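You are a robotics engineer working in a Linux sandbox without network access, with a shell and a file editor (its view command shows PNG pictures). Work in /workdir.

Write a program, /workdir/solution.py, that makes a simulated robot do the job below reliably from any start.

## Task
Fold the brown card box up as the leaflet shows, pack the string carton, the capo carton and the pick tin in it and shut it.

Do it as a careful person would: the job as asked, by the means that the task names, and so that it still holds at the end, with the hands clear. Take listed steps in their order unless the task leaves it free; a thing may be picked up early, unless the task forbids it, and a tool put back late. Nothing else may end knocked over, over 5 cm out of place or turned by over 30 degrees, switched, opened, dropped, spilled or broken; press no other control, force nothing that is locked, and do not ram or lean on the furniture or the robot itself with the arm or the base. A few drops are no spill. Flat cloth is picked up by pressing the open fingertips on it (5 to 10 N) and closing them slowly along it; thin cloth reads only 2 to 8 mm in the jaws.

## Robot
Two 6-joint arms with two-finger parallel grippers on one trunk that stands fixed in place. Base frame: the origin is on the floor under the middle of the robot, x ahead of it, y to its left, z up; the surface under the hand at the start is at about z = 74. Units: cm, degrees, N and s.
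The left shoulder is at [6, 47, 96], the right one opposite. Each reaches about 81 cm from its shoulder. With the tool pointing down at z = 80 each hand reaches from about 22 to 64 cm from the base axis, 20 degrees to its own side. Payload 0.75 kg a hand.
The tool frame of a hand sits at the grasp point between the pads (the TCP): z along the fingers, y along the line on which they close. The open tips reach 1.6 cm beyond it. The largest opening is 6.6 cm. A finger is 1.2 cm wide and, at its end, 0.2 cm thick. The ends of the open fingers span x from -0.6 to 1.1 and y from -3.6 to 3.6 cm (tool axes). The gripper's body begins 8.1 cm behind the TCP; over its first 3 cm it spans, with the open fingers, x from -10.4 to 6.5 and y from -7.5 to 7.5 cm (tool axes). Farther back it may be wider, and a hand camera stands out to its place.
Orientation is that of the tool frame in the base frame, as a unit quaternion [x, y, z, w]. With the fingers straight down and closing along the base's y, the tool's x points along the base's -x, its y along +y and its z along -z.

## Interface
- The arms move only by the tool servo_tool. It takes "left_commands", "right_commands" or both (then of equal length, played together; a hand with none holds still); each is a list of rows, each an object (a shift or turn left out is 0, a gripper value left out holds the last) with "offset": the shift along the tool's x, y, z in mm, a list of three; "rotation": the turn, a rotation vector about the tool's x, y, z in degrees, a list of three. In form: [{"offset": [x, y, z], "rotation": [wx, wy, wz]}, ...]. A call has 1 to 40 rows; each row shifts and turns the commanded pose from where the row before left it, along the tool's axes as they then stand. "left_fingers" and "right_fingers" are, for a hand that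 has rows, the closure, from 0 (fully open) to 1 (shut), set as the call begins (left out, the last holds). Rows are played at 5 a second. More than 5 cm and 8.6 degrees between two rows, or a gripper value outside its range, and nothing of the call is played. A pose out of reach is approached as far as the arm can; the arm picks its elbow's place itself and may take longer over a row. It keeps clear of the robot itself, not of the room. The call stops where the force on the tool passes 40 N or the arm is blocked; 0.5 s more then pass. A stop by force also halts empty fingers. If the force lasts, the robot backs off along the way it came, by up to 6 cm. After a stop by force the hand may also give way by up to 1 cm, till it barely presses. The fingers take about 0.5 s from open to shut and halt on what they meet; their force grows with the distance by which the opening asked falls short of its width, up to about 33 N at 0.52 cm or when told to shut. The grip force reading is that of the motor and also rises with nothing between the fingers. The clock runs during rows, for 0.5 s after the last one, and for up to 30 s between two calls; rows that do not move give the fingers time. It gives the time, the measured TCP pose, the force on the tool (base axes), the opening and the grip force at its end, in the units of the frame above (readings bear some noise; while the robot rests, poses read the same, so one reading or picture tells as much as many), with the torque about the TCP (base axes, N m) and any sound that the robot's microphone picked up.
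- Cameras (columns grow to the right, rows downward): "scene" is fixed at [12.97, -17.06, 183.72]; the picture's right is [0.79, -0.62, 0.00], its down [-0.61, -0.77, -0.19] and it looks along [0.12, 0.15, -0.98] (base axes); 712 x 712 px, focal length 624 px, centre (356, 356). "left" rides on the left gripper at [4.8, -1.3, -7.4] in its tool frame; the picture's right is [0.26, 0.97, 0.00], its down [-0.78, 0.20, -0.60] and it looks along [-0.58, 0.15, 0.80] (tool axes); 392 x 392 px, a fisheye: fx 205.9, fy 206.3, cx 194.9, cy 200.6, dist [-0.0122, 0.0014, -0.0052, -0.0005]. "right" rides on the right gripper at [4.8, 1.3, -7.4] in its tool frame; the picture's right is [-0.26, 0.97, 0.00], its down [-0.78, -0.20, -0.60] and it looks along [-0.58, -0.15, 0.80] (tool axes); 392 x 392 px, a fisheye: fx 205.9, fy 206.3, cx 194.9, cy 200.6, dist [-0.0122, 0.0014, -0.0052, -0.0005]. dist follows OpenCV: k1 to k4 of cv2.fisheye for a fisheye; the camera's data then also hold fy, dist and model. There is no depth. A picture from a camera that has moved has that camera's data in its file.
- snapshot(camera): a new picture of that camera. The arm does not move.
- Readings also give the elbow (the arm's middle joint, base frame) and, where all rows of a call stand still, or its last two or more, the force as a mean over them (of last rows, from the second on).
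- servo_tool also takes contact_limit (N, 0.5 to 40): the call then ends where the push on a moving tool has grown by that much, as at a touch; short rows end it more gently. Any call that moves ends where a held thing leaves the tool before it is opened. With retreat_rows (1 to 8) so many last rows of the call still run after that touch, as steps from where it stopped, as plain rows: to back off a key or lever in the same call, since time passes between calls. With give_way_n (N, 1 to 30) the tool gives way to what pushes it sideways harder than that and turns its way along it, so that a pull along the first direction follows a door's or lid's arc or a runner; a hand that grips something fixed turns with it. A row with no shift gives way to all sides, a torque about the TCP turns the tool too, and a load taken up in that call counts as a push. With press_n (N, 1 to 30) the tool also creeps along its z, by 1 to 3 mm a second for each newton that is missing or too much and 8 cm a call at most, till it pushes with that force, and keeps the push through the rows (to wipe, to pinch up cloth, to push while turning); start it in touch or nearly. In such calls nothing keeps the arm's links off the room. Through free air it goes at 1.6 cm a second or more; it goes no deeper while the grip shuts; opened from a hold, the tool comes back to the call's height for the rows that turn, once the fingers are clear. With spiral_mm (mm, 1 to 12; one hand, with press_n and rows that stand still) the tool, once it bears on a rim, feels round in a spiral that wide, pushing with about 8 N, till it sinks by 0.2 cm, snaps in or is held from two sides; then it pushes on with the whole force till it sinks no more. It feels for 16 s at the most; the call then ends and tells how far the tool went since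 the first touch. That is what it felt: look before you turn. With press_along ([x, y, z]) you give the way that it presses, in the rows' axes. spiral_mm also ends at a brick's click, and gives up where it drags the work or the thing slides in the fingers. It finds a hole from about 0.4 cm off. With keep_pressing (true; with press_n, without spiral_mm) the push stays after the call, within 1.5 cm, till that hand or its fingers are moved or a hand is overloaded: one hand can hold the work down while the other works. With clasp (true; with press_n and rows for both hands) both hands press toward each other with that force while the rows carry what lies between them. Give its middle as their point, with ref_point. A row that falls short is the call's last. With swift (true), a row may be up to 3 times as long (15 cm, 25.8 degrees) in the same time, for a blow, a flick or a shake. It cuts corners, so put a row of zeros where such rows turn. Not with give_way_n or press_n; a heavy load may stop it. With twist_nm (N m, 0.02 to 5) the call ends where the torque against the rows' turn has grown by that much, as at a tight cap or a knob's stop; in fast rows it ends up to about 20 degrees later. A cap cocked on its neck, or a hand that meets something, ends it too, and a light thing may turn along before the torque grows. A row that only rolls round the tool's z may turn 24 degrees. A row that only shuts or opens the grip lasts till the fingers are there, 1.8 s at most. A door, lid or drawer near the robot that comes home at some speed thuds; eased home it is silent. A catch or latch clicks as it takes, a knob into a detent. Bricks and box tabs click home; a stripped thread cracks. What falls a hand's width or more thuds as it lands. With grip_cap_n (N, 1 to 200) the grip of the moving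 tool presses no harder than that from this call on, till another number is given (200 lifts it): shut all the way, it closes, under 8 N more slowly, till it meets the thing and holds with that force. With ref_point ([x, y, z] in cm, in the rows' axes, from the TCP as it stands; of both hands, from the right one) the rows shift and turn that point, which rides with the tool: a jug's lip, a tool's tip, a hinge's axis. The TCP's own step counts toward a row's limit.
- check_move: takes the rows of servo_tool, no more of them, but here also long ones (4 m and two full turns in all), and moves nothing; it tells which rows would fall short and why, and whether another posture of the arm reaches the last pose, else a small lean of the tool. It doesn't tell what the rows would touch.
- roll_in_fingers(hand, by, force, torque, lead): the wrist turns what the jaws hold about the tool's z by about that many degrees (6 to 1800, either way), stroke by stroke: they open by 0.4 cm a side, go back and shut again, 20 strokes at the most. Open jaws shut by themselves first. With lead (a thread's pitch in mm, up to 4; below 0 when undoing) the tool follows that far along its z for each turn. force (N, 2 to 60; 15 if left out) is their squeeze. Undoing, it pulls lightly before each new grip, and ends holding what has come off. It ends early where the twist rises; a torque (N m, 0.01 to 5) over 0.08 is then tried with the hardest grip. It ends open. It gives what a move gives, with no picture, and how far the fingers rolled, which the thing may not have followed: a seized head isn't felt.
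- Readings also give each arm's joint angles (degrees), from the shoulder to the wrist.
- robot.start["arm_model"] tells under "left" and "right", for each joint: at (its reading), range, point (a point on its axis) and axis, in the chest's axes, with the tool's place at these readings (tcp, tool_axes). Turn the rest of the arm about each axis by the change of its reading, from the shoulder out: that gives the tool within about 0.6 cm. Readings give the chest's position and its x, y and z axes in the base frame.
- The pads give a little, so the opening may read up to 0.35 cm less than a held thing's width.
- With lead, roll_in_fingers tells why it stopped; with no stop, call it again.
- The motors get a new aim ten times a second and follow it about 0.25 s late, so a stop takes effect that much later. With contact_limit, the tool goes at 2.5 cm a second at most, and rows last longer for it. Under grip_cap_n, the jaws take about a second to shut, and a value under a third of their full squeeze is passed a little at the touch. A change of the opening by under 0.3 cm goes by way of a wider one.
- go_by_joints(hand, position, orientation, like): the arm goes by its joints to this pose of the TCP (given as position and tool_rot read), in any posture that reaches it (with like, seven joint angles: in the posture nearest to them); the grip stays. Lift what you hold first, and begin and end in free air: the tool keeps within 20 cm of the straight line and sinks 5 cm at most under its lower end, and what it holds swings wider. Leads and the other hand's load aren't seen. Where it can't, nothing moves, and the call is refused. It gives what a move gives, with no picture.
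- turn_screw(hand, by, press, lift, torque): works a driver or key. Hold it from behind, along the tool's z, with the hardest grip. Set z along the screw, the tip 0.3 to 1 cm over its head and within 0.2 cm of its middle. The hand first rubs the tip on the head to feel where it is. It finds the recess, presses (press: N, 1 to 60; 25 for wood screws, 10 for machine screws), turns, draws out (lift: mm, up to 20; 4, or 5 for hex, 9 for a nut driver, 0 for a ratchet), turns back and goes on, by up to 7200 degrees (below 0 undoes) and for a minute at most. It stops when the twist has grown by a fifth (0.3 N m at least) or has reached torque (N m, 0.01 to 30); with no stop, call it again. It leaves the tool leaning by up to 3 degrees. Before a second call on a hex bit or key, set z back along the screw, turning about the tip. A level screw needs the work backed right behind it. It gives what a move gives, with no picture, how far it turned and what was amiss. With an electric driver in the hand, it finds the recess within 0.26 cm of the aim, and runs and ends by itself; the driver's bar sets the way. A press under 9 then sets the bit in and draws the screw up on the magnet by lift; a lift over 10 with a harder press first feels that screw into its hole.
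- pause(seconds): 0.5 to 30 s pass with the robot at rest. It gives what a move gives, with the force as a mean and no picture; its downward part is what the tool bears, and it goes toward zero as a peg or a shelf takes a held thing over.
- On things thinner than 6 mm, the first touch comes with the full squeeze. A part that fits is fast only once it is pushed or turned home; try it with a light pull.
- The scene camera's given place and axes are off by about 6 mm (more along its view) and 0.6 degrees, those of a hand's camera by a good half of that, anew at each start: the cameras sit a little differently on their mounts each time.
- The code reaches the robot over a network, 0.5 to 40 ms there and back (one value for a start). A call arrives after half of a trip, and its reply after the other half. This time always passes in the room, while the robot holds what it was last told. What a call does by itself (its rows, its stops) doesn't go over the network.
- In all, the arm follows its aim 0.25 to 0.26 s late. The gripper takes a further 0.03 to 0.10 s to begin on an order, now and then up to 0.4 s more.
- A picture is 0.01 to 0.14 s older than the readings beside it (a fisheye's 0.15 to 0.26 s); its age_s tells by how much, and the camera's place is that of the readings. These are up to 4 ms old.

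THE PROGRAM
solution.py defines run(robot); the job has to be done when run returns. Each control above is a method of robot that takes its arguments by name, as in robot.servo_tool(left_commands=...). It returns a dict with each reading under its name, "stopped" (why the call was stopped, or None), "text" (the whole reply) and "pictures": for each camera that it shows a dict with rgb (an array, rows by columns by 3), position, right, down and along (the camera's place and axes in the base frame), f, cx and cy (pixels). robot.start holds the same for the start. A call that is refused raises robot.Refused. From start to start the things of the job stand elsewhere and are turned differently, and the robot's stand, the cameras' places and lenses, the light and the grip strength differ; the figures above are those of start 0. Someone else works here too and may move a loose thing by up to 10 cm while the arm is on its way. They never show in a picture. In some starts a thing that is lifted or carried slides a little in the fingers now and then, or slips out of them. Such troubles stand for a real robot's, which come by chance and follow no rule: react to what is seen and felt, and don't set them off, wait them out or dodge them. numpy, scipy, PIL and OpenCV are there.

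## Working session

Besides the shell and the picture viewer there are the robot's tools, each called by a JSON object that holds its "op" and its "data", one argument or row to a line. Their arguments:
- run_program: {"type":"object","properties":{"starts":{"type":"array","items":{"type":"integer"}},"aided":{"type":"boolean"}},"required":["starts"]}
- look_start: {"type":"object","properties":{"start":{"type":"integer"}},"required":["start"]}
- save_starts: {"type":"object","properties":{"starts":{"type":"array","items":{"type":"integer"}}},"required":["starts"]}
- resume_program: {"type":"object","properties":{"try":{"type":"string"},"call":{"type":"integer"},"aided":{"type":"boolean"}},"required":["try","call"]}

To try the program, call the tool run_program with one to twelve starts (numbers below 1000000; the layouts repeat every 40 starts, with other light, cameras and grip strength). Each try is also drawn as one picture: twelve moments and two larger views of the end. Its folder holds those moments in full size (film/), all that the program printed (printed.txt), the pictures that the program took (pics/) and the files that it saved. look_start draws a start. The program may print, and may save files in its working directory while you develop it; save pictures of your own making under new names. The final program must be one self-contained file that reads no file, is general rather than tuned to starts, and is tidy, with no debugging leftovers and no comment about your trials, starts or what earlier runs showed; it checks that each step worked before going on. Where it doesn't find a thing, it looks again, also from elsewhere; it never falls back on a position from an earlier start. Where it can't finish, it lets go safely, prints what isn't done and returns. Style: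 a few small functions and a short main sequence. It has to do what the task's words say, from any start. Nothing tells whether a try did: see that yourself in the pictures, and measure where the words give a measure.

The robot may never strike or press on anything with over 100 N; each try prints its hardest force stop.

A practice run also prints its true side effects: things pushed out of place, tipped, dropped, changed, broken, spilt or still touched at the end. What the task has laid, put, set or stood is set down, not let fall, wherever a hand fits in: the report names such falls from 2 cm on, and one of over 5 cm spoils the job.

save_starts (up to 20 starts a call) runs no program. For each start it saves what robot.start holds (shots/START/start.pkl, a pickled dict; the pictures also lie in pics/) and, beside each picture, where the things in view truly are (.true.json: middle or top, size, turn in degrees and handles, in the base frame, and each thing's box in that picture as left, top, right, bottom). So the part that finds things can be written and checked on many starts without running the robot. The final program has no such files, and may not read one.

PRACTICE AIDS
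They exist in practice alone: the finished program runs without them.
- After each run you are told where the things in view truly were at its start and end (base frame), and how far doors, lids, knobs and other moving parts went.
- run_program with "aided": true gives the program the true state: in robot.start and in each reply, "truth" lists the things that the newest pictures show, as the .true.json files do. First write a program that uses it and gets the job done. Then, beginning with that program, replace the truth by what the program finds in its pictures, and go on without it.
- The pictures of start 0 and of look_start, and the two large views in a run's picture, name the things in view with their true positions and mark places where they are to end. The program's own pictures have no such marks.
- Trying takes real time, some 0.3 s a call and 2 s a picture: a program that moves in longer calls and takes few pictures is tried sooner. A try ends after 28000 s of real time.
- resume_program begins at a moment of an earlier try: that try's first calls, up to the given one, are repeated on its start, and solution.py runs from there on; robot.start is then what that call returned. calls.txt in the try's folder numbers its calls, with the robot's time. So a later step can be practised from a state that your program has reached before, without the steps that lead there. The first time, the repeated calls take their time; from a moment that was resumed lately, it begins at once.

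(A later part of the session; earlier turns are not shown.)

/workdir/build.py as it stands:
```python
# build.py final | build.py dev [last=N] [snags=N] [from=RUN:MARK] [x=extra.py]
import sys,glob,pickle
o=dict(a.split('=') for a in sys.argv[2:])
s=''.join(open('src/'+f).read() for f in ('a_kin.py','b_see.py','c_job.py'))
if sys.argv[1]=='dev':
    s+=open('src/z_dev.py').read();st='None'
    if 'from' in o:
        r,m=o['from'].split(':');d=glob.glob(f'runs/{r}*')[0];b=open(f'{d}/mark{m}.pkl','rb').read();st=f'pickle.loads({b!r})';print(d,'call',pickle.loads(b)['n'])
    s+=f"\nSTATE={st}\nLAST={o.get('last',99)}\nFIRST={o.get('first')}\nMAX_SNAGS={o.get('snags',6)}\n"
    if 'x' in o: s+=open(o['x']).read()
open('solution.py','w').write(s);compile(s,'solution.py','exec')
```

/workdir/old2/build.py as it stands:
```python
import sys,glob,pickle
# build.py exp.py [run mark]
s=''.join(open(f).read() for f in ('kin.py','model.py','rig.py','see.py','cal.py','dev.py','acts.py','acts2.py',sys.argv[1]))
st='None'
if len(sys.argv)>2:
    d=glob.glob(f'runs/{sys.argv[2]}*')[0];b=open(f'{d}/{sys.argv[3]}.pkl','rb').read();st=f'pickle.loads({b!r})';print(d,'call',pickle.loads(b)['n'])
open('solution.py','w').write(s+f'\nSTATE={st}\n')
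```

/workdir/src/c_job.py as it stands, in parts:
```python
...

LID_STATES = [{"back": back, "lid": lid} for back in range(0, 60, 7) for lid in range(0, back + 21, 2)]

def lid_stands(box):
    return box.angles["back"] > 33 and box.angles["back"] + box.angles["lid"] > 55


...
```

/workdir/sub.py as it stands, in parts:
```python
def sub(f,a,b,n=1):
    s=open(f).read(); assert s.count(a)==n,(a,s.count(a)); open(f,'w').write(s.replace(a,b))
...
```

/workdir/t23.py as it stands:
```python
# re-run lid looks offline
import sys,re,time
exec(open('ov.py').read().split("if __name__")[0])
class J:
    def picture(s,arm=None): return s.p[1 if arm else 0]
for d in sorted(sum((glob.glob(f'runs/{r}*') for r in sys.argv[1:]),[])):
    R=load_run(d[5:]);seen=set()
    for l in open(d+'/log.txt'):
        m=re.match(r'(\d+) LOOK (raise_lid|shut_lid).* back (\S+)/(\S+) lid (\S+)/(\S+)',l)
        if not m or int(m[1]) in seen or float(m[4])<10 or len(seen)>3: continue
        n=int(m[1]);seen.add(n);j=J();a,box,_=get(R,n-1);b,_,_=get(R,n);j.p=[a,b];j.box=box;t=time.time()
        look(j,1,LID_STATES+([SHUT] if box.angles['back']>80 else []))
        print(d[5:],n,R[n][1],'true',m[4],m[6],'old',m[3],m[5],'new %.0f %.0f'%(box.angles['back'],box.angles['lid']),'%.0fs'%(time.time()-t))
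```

```bash
cd /workdir && cat sub.py && cat ov.py && grep -h "LOOK \(raise_lid\|shut_lid\)" runs/070*/log.txt | cut -c1-200
```

```text
def sub(f,a,b,n=1):
    s=open(f).read(); assert s.count(a)==n,(a,s.count(a)); open(f,'w').write(s.replace(a,b))
A='src/a_kin.py';B='src/b_see.py';C='src/c_job.py';Z='src/z_dev.py'
# ov.py run call... : overlay of the model at the time of the picture
import sys,glob,json,pickle
for f in ('src/a_kin.py','src/b_see.py','src/c_job.py'): exec(open(f).read())
np.set_printoptions(precision=2,suppress=True,linewidth=200)
def load_run(run):
    d=sorted(glob.glob(f'runs/{run}*'))[-1];P=pickle.load(open(d+'/poses.pkl','rb'))
    fs=[f for f in sorted(glob.glob(d+'/pics/*.png'),key=lambda f:int(f.split('/')[-1].split('_')[0])) if '/000_' not in f]
    out={}
    for (n,(name,pose,B,ang,true)),f in zip(sorted(P.items()),fs):
        assert name in f,(n,name,f)
        out[n]=(f,name,pose,B,ang,true)
    return out
def get(R,n):
    f,name,pose,B,ang,true=R[n];cam=json.load(open(f[:-4]+'.json'));cam['rgb']=cv2.imread(f)[...,::-1]
    box=Thing(blank_panels(),CARD,brown);box.pose,box.angles=B,dict(ang)
    return Picture(cam,pose),box,true
def draw(p,things,size=560):
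    k=size/p.rgb.shape[0];im=cv2.resize(np.ascontiguousarray(p.cam['rgb'][...,::-1]),(size,size),interpolation=cv2.INTER_CUBIC)
    for t in things:
        for u in p.pixels(t.silhouette(p.eye)[2]): cv2.circle(im,tuple(np.round((u+0.5)*k-0.5).astype(int)),1,(0,255,0),-1)
    return im
def sheet(ims,c=3):
    c=min(c,len(ims))
    while len(ims)%c: ims.append(np.zeros_like(ims[0]))
    cv2.imwrite('v/a.png',np.vstack([np.hstack(ims[i:i+c]) for i in range(0,len(ims),c)]))
if __name__=='__main__':
    R=load_run(sys.argv[1]);ims=[]
    for n in map(int,sys.argv[2:]):
        n=min(R,key=lambda k:abs(k-n));p,box,true=get(R,n);im=draw(p,[box]);cv2.putText(im,f'{n} {R[n][1]}',(4,16),0,0.55,(0,255,255),2);ims.append(im)
    sheet(ims)
578 LOOK raise_lid:1235 n=459 moved[-0.01 -0.1  -0.13] err[0.05 0.26 0.1 ] back -0.3/-0.0 lid 0.0/0.0 cpu4.2 
584 LOOK raise_lid:1237 n=430 moved[ 0.16 -0.02 -0.17] err[ 0.21  0.24 -0.08] cpu1.3 
594 LOOK raise_lid:1240 n=365 moved[-0.03  0.31  0.3 ] err[0.09 0.36 0.23] back 20.5/21.7 lid 0.7/-0.8 cpu3.8 
603 LOOK raise_lid:1250 n=352 moved[-0.04 -0.12 -0.16] err[0.05 0.23 0.07] back 47.5/43.2 lid 18.3/24.1 cpu3.4 
603 LOOK shut_lid:1287 n=356 moved[-0.    0.    0.03] err[0.04 0.24 0.09] back 47.4/43.2 lid 18.4/24.1 cpu3.4 
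631 LOOK shut_lid:1294 n=424 moved[-0.15 -1.01  0.21] err[0.02 0.2  0.4 ] back 86.9/87.7 lid 90.5/92.9 cpu4.4 
499 LOOK raise_lid:1235 n=480 moved[ 0.06 -0.15 -0.15] err[ 0.29 -0.05  0.02] back 0.1/0.0 lid -0.2/-0.0 cpu3.1 
504 LOOK raise_lid:1237 n=492 moved[ 0.   -0.07  0.13] err[ 0.29 -0.12  0.14] cpu0.9 
514 LOOK raise_lid:1240 n=513 moved[-0.04 -0.08 -0.82] err[ 0.35 -0.1   0.33] back 20.2/18.2 lid 0.8/4.0 cpu3.8 
523 LOOK raise_lid:1250 n=510 moved[-0.03 -0.04  0.1 ] err[ 0.32 -0.15  0.43] back 42.4/43.8 lid 27.0/24.7 cpu4.4 
523 LOOK shut_lid:1287 n=510 moved[-0.   -0.   -0.01] err[ 0.32 -0.15  0.42] back 42.6/43.8 lid 26.8/24.7 cpu3.3 
551 LOOK shut_lid:1294 n=559 moved[ 0.29  0.26 -0.43] err[ 0.25 -0.06  0.04] back 88.2/87.7 lid 92.0/93.8 cpu3.3 
593 LOOK raise_lid:1235 n=363 moved[ 0.02 -0.12 -0.01] err[ 0.32 -0.39 -1.2 ] back 0.1/0.0 lid 0.1/-0.0 cpu4.4 
598 LOOK raise_lid:1237 n=408 moved[ 0.06 -0.01 -0.22] err[ 0.38 -0.3  -0.42] cpu2.8 
608 LOOK raise_lid:1240 n=312 moved[ 0.03 -0.18 -0.44] err[ 0.3  -0.38 -0.86] back 20.0/22.2 lid 1.9/-0.6 cpu5.6 
617 LOOK raise_lid:1250 n=347 moved[-0.01 -0.12  0.13] err[ 0.29 -0.4  -0.73] back 27.4/43.7 lid 55.3/25.0 cpu4.0 
627 LOOK raise_lid:1235 n=360 moved[ 0.   -0.01 -0.03] err[ 0.29 -0.41 -0.76] back 29.4/43.7 lid 53.7/25.0 cpu4.4 
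632 LOOK raise_lid:1237 n=366 moved[-0.01  0.1  -0.74] err[ 0.27 -0.31 -1.5 ] cpu2.2 
641 LOOK raise_lid:1250 n=348 moved[ 0.04 -0.15  0.72] err[ 0.31 -0.46 -0.78] back 34.4/45.3 lid 51.8/26.8 cpu3.8 
641 LOOK shut_lid:1287 n=357 moved[-0.01  0.   -0.03] err[ 0.31 -0.46 -0.81] back 36.1/45.3 lid 49.7/26.8 cpu3.4 
669 LOOK shut_lid:1294 n=450 moved[0.09 0.42 0.08] err[ 0.35 -0.48 -0.68] back 87.9/87.7 lid 91.2/93.6 cpu2.9 
512 LOOK raise_lid:1235 n=438 moved[ 0.03 -0.17 -0.07] err[ 0.11 -0.08 -0.45] back 0.2/0.0 lid 0.2/-0.0 cpu3.2 
517 LOOK raise_lid:1237 n=529 moved[ 0.01 -0.06 -0.02] err[ 0.12 -0.14 -0.47] cpu1.4 
526 LOOK raise_lid:1240 n=418 moved[ 0.03 -0.2  -0.45] err[ 0.14 -0.25  0.08] back 22.2/21.4 lid -2.3/-0.8 cpu4.9 
535 LOOK raise_lid:1250 n=509 moved[-0.09  0.13  0.03] err[ 0.05 -0.12  0.12] back 40.7/43.8 lid 28.9/25.3 cpu4.5 
535 LOOK shut_lid:1287 n=506 moved[ 0. -0. -0.] err[ 0.05 -0.12  0.12] back 40.6/43.8 lid 29.0/25.3 cpu3.4 
563 LOOK shut_lid:1294 n=516 moved[ 0.15  0.79 -0.02] err[ 0.07 -0.01  0.11] back 86.0/87.8 lid 94.2/93.6 cpu2.7 
529 LOOK raise_lid:1235 n=400 moved[-0.01 -0.14  0.04] err[ 0.28 -0.55  0.03] back 0.3/0.0 lid -0.0/-0.0 cpu3.1 
534 LOOK raise_lid:1237 n=495 moved[ 0.02  0.03 -0.08] err[ 0.3  -0.52 -0.05] cpu0.9 
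546 LOOK raise_lid:1240 n=600 moved[-0.05  0.05 -0.83] err[ 0.35 -0.37 -0.88] back 17.4/18.1 lid 3.9/3.3 cpu4.6 
555 LOOK raise_lid:1250 n=517 moved[-0.02 -0.07  0.13] err[ 0.33 -0.45 -0.74] back 44.9/43.9 lid 25.3/25.9 cpu4.2 
555 LOOK shut_lid:1287 n=510 moved[-0.    0.   -0.01] err[ 0.32 -0.45 -0.76] back 44.9/43.9 lid 25.2/25.9 cpu4.2 
583 LOOK shut_lid:1294 n=519 moved[ 0.14  0.73 -0.09] err[ 0.33 -0.46 -0.01] back 50.9/49.2 lid 51.9/53.8 cpu2.6 
593 LOOK shut_lid:1287 n=506 moved[ 0.01 -0.    0.01] err[ 0.33 -0.46 -0.  ] back 50.9/49.2 lid 51.9/53.8 cpu3.2 
621 LOOK shut_lid:1294 n=501 moved[ 0.92 -1.25 -0.41] err[ 0.39 -0.47  0.02] back 52.9/52.0 lid 54.1/56.2 cpu5.0 
631 LOOK shut_lid:1287 n=507 moved[-0.01 -0.    0.02] err[ 0.38 -0.47  0.04] back 52.8/52.0 lid 54.3/56.2 cpu3.4 
657 LOOK shut_lid:1294 n=501 moved[ 0.57 -1.38 -0.19] err[ 0.26 -0.48 -0.81] back 53.5/51.9 lid 52.9/56.2 cpu5.0 
667 LOOK shut_lid:1287 n=507 moved[-0.01  0.02 -0.02] err[ 0.25 -0.46 -0.82] back 53.2/51.9 lid 53.2/56.2 cpu3.8 
695 LOOK shut_lid:1294 n=498 moved[ 0.57 -1.21 -0.08] err[ 0.27 -0.51  0.05] back 54.0/52.3 lid 52.3/56.3 cpu6.9 
705 LOOK shut_lid:1287 n=503 moved[-0.    0.09  0.01] err[ 0.27 -0.42  0.06] back 52.9/52.3 lid 53.4/56.3 cpu3.7 
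733 LOOK shut_lid:1294 n=497 moved[ 0.46 -1.29 -0.47] err[ 0.31 -0.49 -0.33] back 53.4/52.2 lid 53.2/56.3 cpu5.1 
585 LOOK raise_lid:1235 n=372 moved[ 0.02 -0.14  0.06] err[0.18 0.32 0.89] back 0.1/0.0 lid 0.2/-0.0 cpu3.3 
590 LOOK raise_lid:1237 n=477 moved[-0.02  0.05 -0.17] err[0.16 0.38 0.71] cpu1.0 
599 LOOK raise_lid:1240 n=416 moved[ 0.13 -0.02 -0.04] err[0.19 0.36 0.67] back 15.3/20.5 lid 4.2/-0.9 cpu5.1 
608 LOOK raise_lid:1250 n=410 moved[-0.04 -0.06  0.12] err[0.14 0.3  0.79] back 59.8/44.2 lid 0.1/26.5 cpu3.5 
608 LOOK shut_lid:1287 n=419 moved[ 0.    0.   -0.01] err[0.14 0.3  0.79] back 59.8/44.2 lid 0.2/26.5 cpu3.0 
636 LOOK shut_lid:1294 n=508 moved[-0.26  0.88 -0.32] err[0.19 0.28 0.96] back 87.2/87.7 lid 89.2/93.2 cpu2.7 
576 LOOK raise_lid:1235 n=442 moved[ 0.01  0.   -0.04] err[-0.1  -0.29  0.04] back 0.1/0.0 lid 0.1/-0.0 cpu3.2 
582 LOOK raise_lid:1237 n=502 moved[ 0.06 -0.14  0.03] err[-0.04 -0.33  0.07] cpu1.6 
594 LOOK raise_lid:1240 n=584 moved[-0.01 -0.16 -0.67] err[-0.05 -0.39 -0.6 ] back 17.3/19.3 lid 0.9/-0.9 cpu5.4 nfe=90
603 LOOK raise_lid:1250 n=553 moved[-0.04  0.14 -0.06] err[-0.09 -0.15 -0.66] back 43.4/43.2 lid 23.5/23.5 cpu6.5 
603 LOOK shut_lid:1287 n=552 moved[-0.  0.  0.] err[-0.09 -0.14 -0.66] back 43.4/43.2 lid 23.6/23.5 cpu3.5 
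631 LOOK shut_lid:1294 n=537 moved[-0.03  0.48 -0.07] err[-0.12 -0.29  0.07] back 88.0/87.7 lid 93.7/93.3 cpu4.1 
```

```bash
cd /workdir && python3 - <<'E'
from sub import *
sub(C,'LID_STATES = [{"back": back, "lid": lid} for back in range(0, 60, 7) for lid in range(0, back + 21, 2)]','LID_STATES = [{"back": back, "lid": lid} for back in range(0, 60, 5) for lid in range(max(0, back - 27), back + 9, 2)]')
sub(C,'    return box.angles["back"] > 33 and box.angles["back"] + box.angles["lid"] > 55','    return box.angles["back"] + box.angles["lid"] > 55')
E
python3 t23.py 070_start18 070_start31 070_start24 070_start4 2>&1 | tail -20; python3 build.py dev snags=5; cp -r src old2/src_071
```

```text
070_start18 608 right true 22.2 -0.6 old 20.0 1.9 new 20 2 7s
070_start18 617 left true 43.7 25.0 old 27.4 55.3 new 28 55 5s
070_start18 627 left true 43.7 25.0 old 29.4 53.7 new 28 54 5s
070_start18 641 left true 45.3 26.8 old 34.4 51.8 new 35 51 5s
070_start24 546 right true 18.1 3.3 old 17.4 3.9 new 17 4 6s
070_start24 555 left true 43.9 25.9 old 44.9 25.3 new 45 25 5s
070_start24 583 left true 49.2 53.8 old 50.9 51.9 new 51 52 5s
070_start24 593 left true 49.2 53.8 old 50.9 51.9 new 51 52 4s
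070_start31 599 right true 20.5 -0.9 old 15.3 4.2 new 15 4 7s
070_start31 608 left true 44.2 26.5 old 59.8 0.1 new 48 18 5s
070_start31 636 left true 87.7 93.2 old 87.2 89.2 new 87 89 4s
070_start4 594 right true 19.3 -0.9 old 17.3 0.9 new 16 2 5s
070_start4 603 left true 43.2 23.5 old 43.4 23.5 new 44 23 5s
070_start4 631 left true 87.7 93.3 old 88.0 93.7 new 88 94 4s
```

{"op": "run_program", "data": {
  "starts": [13,24,8,29,21,19,35,39],
  "aided": true
}}

```text
start 13: the program ran to its end; ended at 1230 s after 571 calls; force stops 0; side effects: none; picture: runs/071_start13/film.png
truly, at the start (base frame, cm): brown card box middle [33.8, 1.0, 74.1], turned 178.0 degrees; string carton middle [34.3, -49.1, 74.8], turned 157.0 degrees; brown card box inside top [33.8, 0.8, 74.3], turned 178.0 degrees; capo carton middle [60.5, -40.9, 74.8], turned -138.0 degrees; pick tin middle [40.4, 28.0, 74.8], turned 102.0 degrees; brown card box front wall middle [34.3, 12.3, 74.1], turned to -0.0 degrees (shut 90.0, open 0.0); brown card box wall top middle [34.4, 15.3, 74.1], turned to -0.0 degrees (shut 90.0, open 0.0); brown card box left side middle [46.1, 0.5, 74.1], turned to 0.0 degrees (shut 90.0, open 0.0); brown card box left front ear middle [46.6, 11.7, 74.1], turned to -0.0 degrees (shut 90.0, open 0.0); brown card box inner wall middle [34.6, 18.2, 74.1], turned to -0.0 degrees (shut 90.0, open 0.0); brown card box right side middle [21.5, 1.5, 74.1], turned to 0.0 degrees (shut 90.0, open 0.0); brown card box right front ear middle [22.0, 12.8, 74.1], turned to -0.0 degrees (shut 90.0, open 0.0); brown card box back wall middle [33.3, -10.3, 74.1], turned to -0.0 degrees (shut 90.0, open 0.0); brown card box lid middle [32.8, -21.1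, 74.1], turned to 0.0 degrees (shut 90.0, open 0.0); leaflet middle [61.1, -4.8, 87.3], turned -93.0 degrees; brown card box left back ear middle [45.6, -10.8, 74.1], turned to 0.0 degrees (shut 90.0, open 0.0)
truly, at the end (base frame, cm): brown card box middle [38.8, 1.6, 74.1], turned -173.0 degrees; brown card box inside top [38.8, 1.4, 74.3], turned -173.0 degrees; brown card box wall top middle [37.8, 9.9, 79.5], turned to 77.8 degrees (shut 90.0, open 0.0); brown card box front wall middle [37.7, 10.2, 76.8], turned to 89.6 degrees (shut 90.0, open 0.0); brown card box inner wall middle [37.8, 9.5, 77.0], turned to 101.3 degrees (shut 90.0, open 0.0); brown card box lid flap middle [37.9, 9.1, 77.1], turned to 87.0 degrees (shut 90.0, open 0.0); brown card box back wall middle [39.9, -7.1, 76.8], turned to 87.7 degrees (shut 90.0, open 0.0); brown card box lid middle [38.9, 0.9, 79.4], turned to 92.8 degrees (shut 90.0, open 0.0); brown card box right lid wing middle [29.7, 0.1, 77.3], turned to 90.1 degrees (shut 90.0, open 0.0); brown card box right side middle [29.3, 0.4, 76.8], turned to 91.1 degrees (shut 90.0, open 0.0); brown card box left side middle [48.4, 2.8, 76.8], turned to 89.5 degrees (shut 90.0, open 0.0); leaflet middle [61.7, -4.7, 87.3], turned -92.0 degrees
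truly, parts that move: brown card box front wall turns from 90 (shut) to 0 (open) degrees: -0 at the start, -3.6 to 90.6 on the way, 89.6 at the end; brown card box wall top turns from 90 (shut) to 0 (open) degrees: -0 at the start, -0.3 to 80.8 on the way, 77.8 at the end; brown card box left side turns from 90 (shut) to 0 (open) degrees: 0 at the start, 0 to 147.9 on the way, 89.5 at the end; brown card box left front ear turns from 90 (shut) to 0 (open) degrees: -0 at the start, -31.8 to 152.3 on the way, 89.6 at the end; brown card box inner wall turns from 90 (shut) to 0 (open) degrees: -0 at the start, -0.2 to 131.9 on the way, 101.3 at the end; brown card box right side turns from 90 (shut) to 0 (open) degrees: 0 at the start, 0 to 154.6 on the way, 91.1 at the end; brown card box right front ear turns from 90 (shut) to 0 (open) degrees: -0 at the start, -58 to 152.4 on the way, 89.6 at the end; brown card box back wall turns from 90 (shut) to 0 (open) degrees: -0 at the start, -2.1 to 90.5 on the way, 87.7 at the end

start 24: the program ran to its end; ended at 1370 s after 648 calls; force stops 0; side effects: none; picture: runs/071_start24/film.png
truly, at the start (base frame, cm): brown card box middle [42.4, 11.0, 74.1], turned 163.0 degrees; string carton middle [45.9, -46.4, 74.8], turned 69.0 degrees; brown card box inside top [42.3, 10.8, 74.3], turned 163.0 degrees; capo carton middle [24.8, -44.6, 74.8], turned 77.0 degrees; pick tin middle [35.9, 42.7, 74.8], turned 127.0 degrees; brown card box right side middle [30.6, 14.6, 74.1], turned to 0.0 degrees (shut 90.0, open 0.0); brown card box right back ear middle [27.3, 3.9, 74.1], turned to 0.0 degrees (shut 90.0, open 0.0); brown card box back wall middle [39.0, 0.1, 74.1], turned to -0.0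 degrees (shut 90.0, open 0.0); brown card box lid flap middle [32.8, -20.1, 74.1], turned to 0.0 degrees (shut 90.0, open 0.0); brown card box right front ear middle [34.0, 25.4, 74.1], turned to -0.0 degrees (shut 90.0, open 0.0); brown card box front wall middle [45.7, 21.8, 74.1], turned to -0.0 degrees (shut 90.0, open 0.0); brown card box lid middle [35.8, -10.2, 74.1], turned to 0.0 degrees (shut 90.0, open 0.0); brown card box right lid wing middle [25.0, -7.2, 74.1], turned to 0.0 degrees (shut 90.0, open 0.0); brown card box wall top middle [46.6, 24.6, 74.1], turned to -0.0 degrees (shut 90.0, open 0.0); brown card box left lid wing middle [46.5, -13.8, 74.1], turned to 0.0 degrees (shut 90.0, open 0.0); brown card box left side middle [54.1, 7.3, 74.1], turned to 0.0 degrees (shut 90.0, open 0.0)
truly, at the end (base frame, cm): brown card box middle [38.4, 2.0, 74.1], turned -175.0 degrees; brown card box inside top [38.4, 1.8, 74.3], turned -175.0 degrees; brown card box wall top middle [37.6, 10.3, 79.5], turned to 77.7 degrees (shut 90.0, open 0.0); brown card box front wall middle [37.6, 10.7, 76.8], turned to 89.6 degrees (shut 90.0, open 0.0); brown card box inner wall middle [37.7, 10.0, 77.0], turned to 101.3 degrees (shut 90.0, open 0.0); brown card box right back ear middle [32.5, -6.9, 76.8], turned to 90.0 degrees (shut 90.0, open 0.0); brown card box lid flap middle [37.7, 9.5, 76.8], turned to 86.0 degrees (shut 90.0, open 0.0); brown card box back wall middle [39.3, -6.7, 76.8], turned to 87.7 degrees (shut 90.0, open 0.0); brown card box lid middle [38.5, 1.3, 79.2], turned to 93.9 degrees (shut 90.0, open 0.0); brown card box right lid wing middle [29.3, 0.7, 77.1], turned to 90.4 degrees (shut 90.0, open 0.0); brown card box right side middle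 [28.8, 1.1, 76.8], turned to 89.7 degrees (shut 90.0, open 0.0); brown card box left side middle [48.0, 2.9, 76.8], turned to 89.7 degrees (shut 90.0, open 0.0)
truly, parts that move: brown card box right side turns from 90 (shut) to 0 (open) degrees: 0 at the start, 0 to 151.8 on the way, 89.7 at the end; brown card box right back ear turns from 90 (shut) to 0 (open) degrees: 0 at the start, -48.2 to 155.3 on the way, 90 at the end; brown card box back wall turns from 90 (shut) to 0 (open) degrees: -0 at the start, -1.8 to 90.6 on the way, 87.7 at the end; brown card box lid flap turns from 90 (shut) to 0 (open) degrees: 0 at the start, 0 to 124.8 on the way, 86 at the end; brown card box right front ear turns from 90 (shut) to 0 (open) degrees: -0 at the start, -48.3 to 151.9 on the way, 89.6 at the end; brown card box front wall turns from 90 (shut) to 0 (open) degrees: -0 at the start, -0.3 to 90.5 on the way, 89.6 at the end; brown card box lid turns from 90 (shut) to 0 (open) degrees: 0 at the start, -0.9 to 94.6 on the way, 93.9 at the end; brown card box right lid wing turns from 90 (shut) to 0 (open) degrees: 0 at the start, 0 to 165 on the way, 90.4 at the end

start 8: the program ran to its end; ended at 1314 s after 602 calls; force stops 0; side effects: none; picture: runs/071_start8/film.png
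truly, at the start (base frame, cm): brown card box middle [29.5, 12.8, 74.1], turned -164.0 degrees; string carton middle [48.1, -27.6, 74.8], turned -93.0 degrees; brown card box inside top [29.6, 12.6, 74.3], turned -164.0 degrees; capo carton middle [59.0, -16.0, 74.8], turned 81.0 degrees; pick tin middle [30.6, 43.7, 74.8], turned 113.0 degrees; brown card box left front ear middle [38.2, 27.0, 74.1], turned to -0.0 degrees (shut 90.0, open 0.0); brown card box front wall middle [26.3, 23.7, 74.1], turned to -0.0 degrees (shut 90.0, open 0.0); brown card box wall top middle [25.5, 26.5, 74.1], turned to -0.0 degrees (shut 90.0, open 0.0); brown card box inner wall middle [24.7, 29.3, 74.1], turned to -0.0 degrees (shut 90.0, open 0.0); brown card box left side middle [41.3, 16.2, 74.1], turned to 0.0 degrees (shut 90.0, open 0.0); brown card box right lid wing middle [25.0, -11.9, 74.1], turned to 0.0 degrees (shut 90.0, open 0.0); brown card box right back ear middle [20.9, -1.5, 74.1], turned to 0.0 degrees (shut 90.0, open 0.0); brown card box lid middle [35.7, -8.5, 74.1], turned to 0.0 degrees (shut 90.0, open 0.0); brown card box back wall middle [32.7, 1.9, 74.1], turned to -0.0 degrees (shut 90.0, open 0.0); brown card box right front ear middle [14.6, 20.1, 74.1], turned to -0.0 degrees (shut 90.0, open 0.0); brown card box left back ear middle [44.5, 5.4, 74.1], turned to 0.0 degrees (shut 90.0, open 0.0)
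truly, at the end (base frame, cm): brown card box middle [38.4, 1.3, 74.1], turned -175.0 degrees; brown card box inside top [38.4, 1.2, 74.3], turned -175.0 degrees; brown card box wall top middle [37.7, 9.7, 79.5], turned to 80.0 degrees (shut 90.0, open 0.0); brown card box front wall middle [37.7, 10.0, 76.8], turned to 89.6 degrees (shut 90.0, open 0.0); brown card box inner wall middle [37.8, 9.3, 77.0], turned to 99.1 degrees (shut 90.0, open 0.0); brown card box right back ear middle [32.4, -7.5, 76.8], turned to 89.5 degrees (shut 90.0, open 0.0); brown card box back wall middle [39.1, -7.4, 76.8], turned to 87.7 degrees (shut 90.0, open 0.0); brown card box lid middle [38.5, 0.6, 79.2], turned to 94.1 degrees (shut 90.0, open 0.0); brown card box right side middle [28.8, 0.5, 76.8], turned to 90.1 degrees (shut 90.0, open 0.0); brown card box right lid wing middle [29.3, 0.1, 77.1], turned to 89.9 degrees (shut 90.0, open 0.0); brown card box left side middle [48.0, 2.1, 76.8], turned to 90.0 degrees (shut 90.0, open 0.0); leaflet middle [64.8, 14.5, 87.3], turned -96.0 degrees
truly, parts that move: brown card box left front ear turns from 90 (shut) to 0 (open) degrees: -0 at the start, -27.9 to 151.2 on the way, 89.6 at the end; brown card box front wall turns from 90 (shut) to 0 (open) degrees: -0 at the start, -0.3 to 90.5 on the way, 89.6 at the end; brown card box wall top turns from 90 (shut) to 0 (open) degrees: -0 at the start, -0.4 to 82.6 on the way, 80 at the end; brown card box inner wall turns from 90 (shut) to 0 (open) degrees: -0 at the start, -0.1 to 137.6 on the way, 99.1 at the end; brown card box left side turns from 90 (shut) to 0 (open) degrees: 0 at the start, 0 to 146.9 on the way, 90 at the end; brown card box right lid wing turns from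 90 (shut) to 0 (open) degrees: 0 at the start, 0 to 162 on the way, 89.9 at the end; brown card box right back ear turns from 90 (shut) to 0 (open) degrees: 0 at the start, -48.1 to 155.2 on the way, 89.5 at the end; brown card box lid turns from 90 (shut) to 0 (open) degrees: 0 at the start, -0.6 to 94.6 on the way, 94.1 at the end

start 29: the program ran to its end; ended at 313 s after 177 calls; force stops 0; side effects: none; picture: runs/071_start29/film.png
truly, at the start (base frame, cm): brown card box middle [38.1, 21.8, 74.1], turned 163.0 degrees; string carton middle [54.3, -20.3, 74.8], turned -81.0 degrees; brown card box inside top [38.1, 21.6, 74.3], turned 163.0 degrees; capo carton middle [52.0, -8.4, 74.8], turned 165.0 degrees; pick tin middle [53.6, 45.4, 74.8], turned -24.0 degrees; brown card box inner wall middle [43.1, 38.3, 74.1], turned to -0.0 degrees (shut 90.0, open 0.0); brown card box wall top middle [42.3, 35.5, 74.1], turned to -0.0 degrees (shut 90.0, open 0.0); brown card box front wall middle [41.4, 32.6, 74.1], turned to -0.0 degrees (shut 90.0, open 0.0); brown card box left front ear middle [53.2, 29.0, 74.1], turned to -0.0 degrees (shut 90.0, open 0.0); brown card box right front ear middle [29.6, 36.1, 74.1], turned to -0.0 degrees (shut 90.0, open 0.0); brown card box left side middle [49.9, 18.2, 74.1], turned to 0.0 degrees (shut 90.0, open 0.0); brown card box right side middle [26.3, 25.4, 74.1], turned to 0.0 degrees (shut 90.0, open 0.0); brown card box back wall middle [34.9, 11.0, 74.1], turned to -0.0 degrees (shut 90.0, open 0.0); brown card box left back ear middle [46.7, 7.5, 74.1], turned to 0.0 degrees (shut 90.0, open 0.0); brown card box right back ear middle [23.1, 14.6, 74.1], turned to 0.0 degrees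 (shut 90.0, open 0.0)
truly, at the end (base frame, cm): brown card box middle [38.1, 21.8, 74.2], turned 163.0 degrees; string carton middle [54.5, -40.7, 74.8], turned -92.0 degrees; brown card box inside top [38.0, 21.6, 74.3], turned 163.0 degrees; capo carton middle [45.3, -13.5, 76.0], turned -177.0 degrees; pick tin middle [53.6, 45.4, 74.8], turned -24.0 degrees; brown card box right side middle [26.3, 25.3, 74.2], turned to 0.1 degrees (shut 90.0, open 0.0); brown card box right front ear middle [29.6, 36.1, 74.2], turned to 0.0 degrees (shut 90.0, open 0.0); brown card box front wall middle [41.4, 32.6, 74.2], turned to 0.1 degrees (shut 90.0, open 0.0); brown card box right back ear middle [23.1, 14.6, 74.2], turned to 0.1 degrees (shut 90.0, open 0.0); brown card box wall top middle [42.2, 35.5, 74.2], turned to -0.0 degrees (shut 90.0, open 0.0); brown card box back wall middle [34.8, 10.9, 74.2], turned to -0.0 degrees (shut 90.0, open 0.0); brown card box inner wall middle [43.1, 38.3, 74.2], turned to 0.0 degrees (shut 90.0, open 0.0); brown card box lid flap middle [28.7, -9.3, 74.2], turned to 0.1 degrees (shut 90.0, open 0.0); brown card box left side middle [49.9, 18.2, 74.2], turned to 0.0 degrees (shut 90.0, open 0.0); brown card box left front ear middle [53.1, 29.0, 74.2], turned to 0.0 degrees (shut 90.0, open 0.0); brown card box left back ear middle [46.6, 7.5, 74.2], turned to 0.0 degrees (shut 90.0, open 0.0)
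truly, parts that move: brown card box inner wall turns from 90 (shut) to 0 (open) degrees: -0 at the start, -0 to 0.1 on the way, 0 at the end; brown card box wall top turns from 90 (shut) to 0 (open) degrees: -0 at the start, -0 to -0 on the way, -0 at the end; brown card box front wall turns from 90 (shut) to 0 (open) degrees: -0 at the start, -0 to 0.1 on the way, 0.1 at the end; brown card box left front ear turns from 90 (shut) to 0 (open) degrees: -0 at the start, -0 to -0 on the way, 0 at the end; brown card box right front ear turns from 90 (shut) to 0 (open) degrees: -0 at the start, -0 to -0 on the way, 0 at the end; brown card box left side turns from 90 (shut) to 0 (open) degrees: 0 at the start, 0 to 0 on the way, 0 at the end; brown card box right side turns from 90 (shut) to 0 (open) degrees: 0 at the start, 0 to 0.1 on the way, 0.1 at the end; brown card box back wall turns from 90 (shut) to 0 (open) degrees: -0 at the start, -0 to 0.1 on the way, -0 at the end

start 21: the program ran to its end; ended at 1352 s after 614 calls; force stops 0; side effects: none; picture: runs/071_start21/film.png
truly, at the start (base frame, cm): brown card box middle [40.1, 16.6, 74.1], turned 164.0 degrees; string carton middle [37.9, -32.8, 74.8], turned -96.0 degrees; brown card box inside top [40.0, 16.4, 74.3], turned 164.0 degrees; capo carton middle [52.4, -17.4, 74.8], turned -3.0 degrees; pick tin middle [42.3, 43.7, 74.8], turned 119.0 degrees; brown card box lid middle [33.8, -4.7, 74.1], turned to 0.0 degrees (shut 90.0, open 0.0); brown card box lid flap middle [30.9, -14.6, 74.1], turned to 0.0 degrees (shut 90.0, open 0.0); brown card box left lid wing middle [44.6, -8.2, 74.1], turned to 0.0 degrees (shut 90.0, open 0.0); brown card box wall top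 middle [44.1, 30.3, 74.1], turned to -0.0 degrees (shut 90.0, open 0.0); brown card box front wall middle [43.2, 27.4, 74.1], turned to -0.0 degrees (shut 90.0, open 0.0); brown card box inner wall middle [44.9, 33.1, 74.1], turned to -0.0 degrees (shut 90.0, open 0.0); brown card box right lid wing middle [22.9, -1.8, 74.1], turned to 0.0 degrees (shut 90.0, open 0.0); brown card box back wall middle [36.9, 5.7, 74.1], turned to -0.0 degrees (shut 90.0, open 0.0); brown card box right front ear middle [31.4, 30.8, 74.1], turned to -0.0 degrees (shut 90.0, open 0.0); brown card box left front ear middle [55.0, 23.9, 74.1], turned to -0.0 degrees (shut 90.0, open 0.0); brown card box left back ear middle [48.7, 2.3, 74.1], turned to 0.0 degrees (shut 90.0, open 0.0)
truly, at the end (base frame, cm): brown card box middle [37.4, 1.3, 74.1], turned -174.0 degrees; brown card box inside top [37.4, 1.1, 74.3], turned -174.0 degrees; brown card box wall top middle [36.5, 9.6, 79.5], turned to 78.5 degrees (shut 90.0, open 0.0); brown card box front wall middle [36.4, 9.9, 76.8], turned to 89.6 degrees (shut 90.0, open 0.0); brown card box inner wall middle [36.5, 9.2, 77.0], turned to 100.5 degrees (shut 90.0, open 0.0); brown card box right back ear middle [31.6, -7.7, 76.8], turned to 89.6 degrees (shut 90.0, open 0.0); brown card box back wall middle [38.3, -7.4, 76.8], turned to 87.8 degrees (shut 90.0, open 0.0); brown card box lid middle [37.5, 0.6, 79.1], turned to 94.5 degrees (shut 90.0, open 0.0); brown card box right lid wing middle [28.3, -0.1, 77.0], turned to 90.7 degrees (shut 90.0, open 0.0); brown card box right side middle [27.8, 0.3, 76.8], turned to 89.7 degrees (shut 90.0, open 0.0); brown card box left side middle [47.0, 2.4, 76.8], turned to 89.7 degrees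 (shut 90.0, open 0.0)
truly, parts that move: brown card box lid turns from 90 (shut) to 0 (open) degrees: 0 at the start, -0.9 to 94.6 on the way, 94.5 at the end; brown card box lid flap turns from 90 (shut) to 0 (open) degrees: 0 at the start, 0 to 115.6 on the way, 85.3 at the end; brown card box left lid wing turns from 90 (shut) to 0 (open) degrees: 0 at the start, 0 to 163.3 on the way, 93.4 at the end; brown card box wall top turns from 90 (shut) to 0 (open) degrees: -0 at the start, -0.3 to 81.3 on the way, 78.5 at the end; brown card box front wall turns from 90 (shut) to 0 (open) degrees: -0 at the start, -0.6 to 90.6 on the way, 89.6 at the end; brown card box inner wall turns from 90 (shut) to 0 (open) degrees: -0 at the start, -0 to 131.9 on the way, 100.5 at the end; brown card box right lid wing turns from 90 (shut) to 0 (open) degrees: 0 at the start, 0 to 160.6 on the way, 90.7 at the end; brown card box back wall turns from 90 (shut) to 0 (open) degrees: -0 at the start, -2.1 to 90.5 on the way, 87.8 at the end

start 19: the program ran to its end; ended at 1282 s after 587 calls; force stops 0; side effects: none; picture: runs/071_start19/film.png
truly, at the start (base frame, cm): brown card box middle [31.0, 19.1, 74.1], turned -171.0 degrees; string carton middle [35.9, -24.0, 74.8], turned 55.0 degrees; brown card box inside top [31.0, 18.9, 74.3], turned -171.0 degrees; capo carton middle [50.3, -23.6, 74.8], turned 177.0 degrees; pick tin middle [39.5, 51.8, 74.8], turned 9.0 degrees; brown card box lid middle [34.4, -2.8, 74.1], turned to 0.0 degrees (shut 90.0, open 0.0); brown card box lid flap middle [36.0, -13.0, 74.1], turned to 0.0 degrees (shut 90.0, open 0.0); brown card box right lid wing middle [23.3, -4.9, 74.1], turned to 0.0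 degrees (shut 90.0, open 0.0); brown card box left lid wing middle [45.6, -1.4, 74.1], turned to 0.0 degrees (shut 90.0, open 0.0); brown card box back wall middle [32.8, 7.9, 74.1], turned to -0.0 degrees (shut 90.0, open 0.0); brown card box right back ear middle [20.6, 6.1, 74.1], turned to 0.0 degrees (shut 90.0, open 0.0); brown card box left back ear middle [44.9, 9.9, 74.1], turned to 0.0 degrees (shut 90.0, open 0.0); brown card box front wall middle [29.3, 30.3, 74.1], turned to -0.0 degrees (shut 90.0, open 0.0); brown card box left side middle [43.2, 21.0, 74.1], turned to 0.0 degrees (shut 90.0, open 0.0); brown card box left front ear middle [41.4, 32.1, 74.1], turned to -0.0 degrees (shut 90.0, open 0.0); leaflet middle [61.0, 8.1, 87.3], turned -94.0 degrees
truly, at the end (base frame, cm): brown card box inside top [38.1, 1.9, 74.3], turned -175.0 degrees; brown card box wall top middle [37.4, 10.4, 79.5], turned to 78.3 degrees (shut 90.0, open 0.0); brown card box front wall middle [37.4, 10.7, 76.8], turned to 89.6 degrees (shut 90.0, open 0.0); brown card box inner wall middle [37.4, 10.0, 77.0], turned to 100.7 degrees (shut 90.0, open 0.0); brown card box lid flap middle [37.5, 9.6, 76.8], turned to 86.1 degrees (shut 90.0, open 0.0); brown card box right back ear middle [32.1, -6.8, 76.8], turned to 89.6 degrees (shut 90.0, open 0.0); brown card box back wall middle [38.8, -6.7, 76.8], turned to 87.7 degrees (shut 90.0, open 0.0); brown card box lid middle [38.1, 1.4, 79.2], turned to 93.7 degrees (shut 90.0, open 0.0); brown card box right side middle [28.5, 1.3, 76.8], turned to 90.6 degrees (shut 90.0, open 0.0); brown card box right lid wing middle [29.0, 0.9, 77.2], turned to 90.0 degrees (shut 90.0, open 0.0); brown card box left side middle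 [47.7, 2.9, 76.8], turned to 89.7 degrees (shut 90.0, open 0.0); leaflet middle [62.3, 7.6, 87.3], turned -92.0 degrees
truly, parts that move: brown card box lid turns from 90 (shut) to 0 (open) degrees: 0 at the start, -0.8 to 94.2 on the way, 93.7 at the end; brown card box lid flap turns from 90 (shut) to 0 (open) degrees: 0 at the start, 0 to 125.7 on the way, 86.1 at the end; brown card box right lid wing turns from 90 (shut) to 0 (open) degrees: 0 at the start, 0 to 158.4 on the way, 90 at the end; brown card box left lid wing turns from 90 (shut) to 0 (open) degrees: 0 at the start, 0 to 165.7 on the way, 93.8 at the end; brown card box back wall turns from 90 (shut) to 0 (open) degrees: -0 at the start, -1.7 to 90.6 on the way, 87.7 at the end; brown card box right back ear turns from 90 (shut) to 0 (open) degrees: 0 at the start, -56.4 to 156.6 on the way, 89.6 at the end; brown card box left back ear turns from 90 (shut) to 0 (open) degrees: 0 at the start, -36.1 to 151.4 on the way, 89.5 at the end; brown card box front wall turns from 90 (shut) to 0 (open) degrees: -0 at the start, -3.9 to 90.5 on the way, 89.6 at the end

start 35: the program ran to its end; ended at 1458 s after 675 calls; force stops 1, the hardest at 42 N; side effects: none; picture: runs/071_start35/film.png
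truly, at the start (base frame, cm): brown card box middle [31.6, -0.5, 74.1], turned -180.0 degrees; string carton middle [32.4, -48.0, 74.8], turned -94.0 degrees; brown card box inside top [31.6, -0.7, 74.3], turned -180.0 degrees; capo carton middle [52.2, -35.0, 74.8], turned 79.0 degrees; pick tin middle [48.2, 25.0, 74.8], turned 96.0 degrees; brown card box left lid wing middle [42.9, -23.0, 74.1], turned to 0.0 degrees (shut 90.0, open 0.0); brown card box front wall middle [31.5, 10.8, 74.1], turned to -0.0 degrees (shut 90.0, open 0.0); brown card box lid flap middle [31.7, -33.0, 74.1], turned to 0.0 degrees (shut 90.0, open 0.0); brown card box wall top middle [31.5, 13.8, 74.1], turned to -0.0 degrees (shut 90.0, open 0.0); brown card box left side middle [43.9, -0.5, 74.1], turned to 0.0 degrees (shut 90.0, open 0.0); brown card box left front ear middle [43.8, 10.8, 74.1], turned to -0.0 degrees (shut 90.0, open 0.0); brown card box inner wall middle [31.5, 16.7, 74.1], turned to -0.0 degrees (shut 90.0, open 0.0); brown card box lid middle [31.7, -22.7, 74.1], turned to 0.0 degrees (shut 90.0, open 0.0); brown card box right side middle [19.3, -0.6, 74.1], turned to 0.0 degrees (shut 90.0, open 0.0); brown card box right front ear middle [19.2, 10.7, 74.1], turned to -0.0 degrees (shut 90.0, open 0.0); brown card box back wall middle [31.6, -11.9, 74.1], turned to -0.0 degrees (shut 90.0, open 0.0)
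truly, at the end (base frame, cm): brown card box middle [37.6, 2.3, 74.1], turned -178.0 degrees; brown card box inside top [37.6, 2.1, 74.3], turned -178.0 degrees; brown card box wall top middle [37.2, 10.6, 79.5], turned to 81.2 degrees (shut 90.0, open 0.0); brown card box front wall middle [37.2, 10.9, 76.8], turned to 89.5 degrees (shut 90.0, open 0.0); brown card box inner wall middle [37.3, 10.2, 76.9], turned to 97.9 degrees (shut 90.0, open 0.0); brown card box lid flap middle [37.3, 9.8, 76.7], turned to 85.6 degrees (shut 90.0, open 0.0); brown card box right back ear middle [31.2, -6.3, 76.8], turned to 90.1 degrees (shut 90.0, open 0.0); brown card box back wall middle [37.9, -6.5, 76.8], turned to 87.8 degrees (shut 90.0, open 0.0); brown card box lid middle [37.6, 1.6, 79.2], turned to 94.2 degrees (shut 90.0, open 0.0); brown card box right side middle [27.9, 1.9, 76.8], turned to 89.7 degrees (shut 90.0, open 0.0); brown card box right lid wing middle [28.4, 1.4, 77.1], turned to 90.6 degrees (shut 90.0, open 0.0); brown card box left side middle [47.2, 2.7, 76.8], turned to 89.7 degrees (shut 90.0, open 0.0); leaflet middle [69.7, -20.2, 87.3], turned -99.0 degrees
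truly, parts that move: brown card box left lid wing turns from 90 (shut) to 0 (open) degrees: 0 at the start, 0 to 162.5 on the way, 94.4 at the end; brown card box front wall turns from 90 (shut) to 0 (open) degrees: -0 at the start, -3.8 to 90.5 on the way, 89.5 at the end; brown card box lid flap turns from 90 (shut) to 0 (open) degrees: 0 at the start, 0 to 117.5 on the way, 85.6 at the end; brown card box wall top turns from 90 (shut) to 0 (open) degrees: -0 at the start, -1.1 to 81.4 on the way, 81.2 at the end; brown card box left side turns from 90 (shut) to 0 (open) degrees: 0 at the start, 0 to 147.2 on the way, 89.7 at the end; brown card box left front ear turns from 90 (shut) to 0 (open) degrees: -0 at the start, -28.7 to 150.3 on the way, 89.6 at the end; brown card box inner wall turns from 90 (shut) to 0 (open) degrees: -0 at the start, -0 to 131.2 on the way, 97.9 at the end; brown card box lid turns from 90 (shut) to 0 (open) degrees: 0 at the start, -1 to 94.4 on the way, 94.2 at the end

start 39: the program ran to its end; ended at 1330 s after 605 calls; force stops 0; side effects: none; picture: runs/071_start39/film.png
truly, at the start (base frame, cm): brown card box middle [37.2, 0.0, 74.1], turned -161.0 degrees; string carton middle [24.2, -55.7, 74.8], turned -105.0 degrees; brown card box inside top [37.2, -0.1, 74.3], turned -161.0 degrees; capo carton middle [36.2, -48.0, 74.8], turned 103.0 degrees; pick tin middle [26.6, 26.7, 74.8], turned -103.0 degrees; brown card box lid flap middle [47.9, -30.6, 74.1], turned to 0.0 degrees (shut 90.0, open 0.0); brown card box right side middle [25.6, -4.0, 74.1], turned to 0.0 degrees (shut 90.0, open 0.0); brown card box right front ear middle [21.9, 6.6, 74.1], turned to -0.0 degrees (shut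 90.0, open 0.0); brown card box right lid wing middle [34.0, -24.9, 74.1], turned to 0.0 degrees (shut 90.0, open 0.0); brown card box front wall middle [33.4, 10.7, 74.1], turned to -0.0 degrees (shut 90.0, open 0.0); brown card box wall top middle [32.4, 13.6, 74.1], turned to -0.0 degrees (shut 90.0, open 0.0); brown card box lid middle [44.5, -20.8, 74.1], turned to 0.0 degrees (shut 90.0, open 0.0); brown card box right back ear middle [29.3, -14.6, 74.1], turned to 0.0 degrees (shut 90.0, open 0.0); brown card box inner wall middle [31.5, 16.3, 74.1], turned to -0.0 degrees (shut 90.0, open 0.0); brown card box back wall middle [40.9, -10.6, 74.1], turned to -0.0 degrees (shut 90.0, open 0.0); brown card box left side middle [48.8, 4.1, 74.1], turned to 0.0 degrees (shut 90.0, open 0.0)
truly, at the end (base frame, cm): brown card box middle [37.2, 2.4, 74.1], turned -174.0 degrees; brown card box inside top [37.2, 2.2, 74.3], turned -174.0 degrees; brown card box wall top middle [36.3, 10.7, 79.5], turned to 78.0 degrees (shut 90.0, open 0.0); brown card box front wall middle [36.3, 11.0, 76.8], turned to 89.6 degrees (shut 90.0, open 0.0); brown card box inner wall middle [36.3, 10.3, 77.0], turned to 101.1 degrees (shut 90.0, open 0.0); brown card box lid flap middle [36.4, 9.9, 77.2], turned to 87.2 degrees (shut 90.0, open 0.0); brown card box right back ear middle [31.5, -6.6, 76.8], turned to 90.1 degrees (shut 90.0, open 0.0); brown card box back wall middle [38.2, -6.3, 76.8], turned to 87.7 degrees (shut 90.0, open 0.0); brown card box lid middle [37.3, 1.7, 79.4], turned to 92.6 degrees (shut 90.0, open 0.0); brown card box right lid wing middle [28.1, 1.0, 77.3], turned to 89.8 degrees (shut 90.0, open 0.0); brown card box right side middle [27.7, 1.3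, 76.8], turned to 90.6 degrees (shut 90.0, open 0.0); brown card box left side middle [46.8, 3.5, 76.8], turned to 89.5 degrees (shut 90.0, open 0.0)
truly, parts that move: brown card box lid flap turns from 90 (shut) to 0 (open) degrees: 0 at the start, 0 to 124.2 on the way, 87.2 at the end; brown card box right side turns from 90 (shut) to 0 (open) degrees: 0 at the start, 0 to 155 on the way, 90.6 at the end; brown card box right front ear turns from 90 (shut) to 0 (open) degrees: -0 at the start, -59 to 152.2 on the way, 89.6 at the end; brown card box right lid wing turns from 90 (shut) to 0 (open) degrees: 0 at the start, 0 to 161.7 on the way, 89.8 at the end; brown card box front wall turns from 90 (shut) to 0 (open) degrees: -0 at the start, -0.8 to 90.6 on the way, 89.6 at the end; brown card box wall top turns from 90 (shut) to 0 (open) degrees: -0 at the start, -0.3 to 80.3 on the way, 78 at the end; brown card box lid turns from 90 (shut) to 0 (open) degrees: 0 at the start, -0.6 to 92.6 on the way, 92.6 at the end; brown card box right back ear turns from 90 (shut) to 0 (open) degrees: 0 at the start, -59 to 155.2 on the way, 90.1 at the end
```

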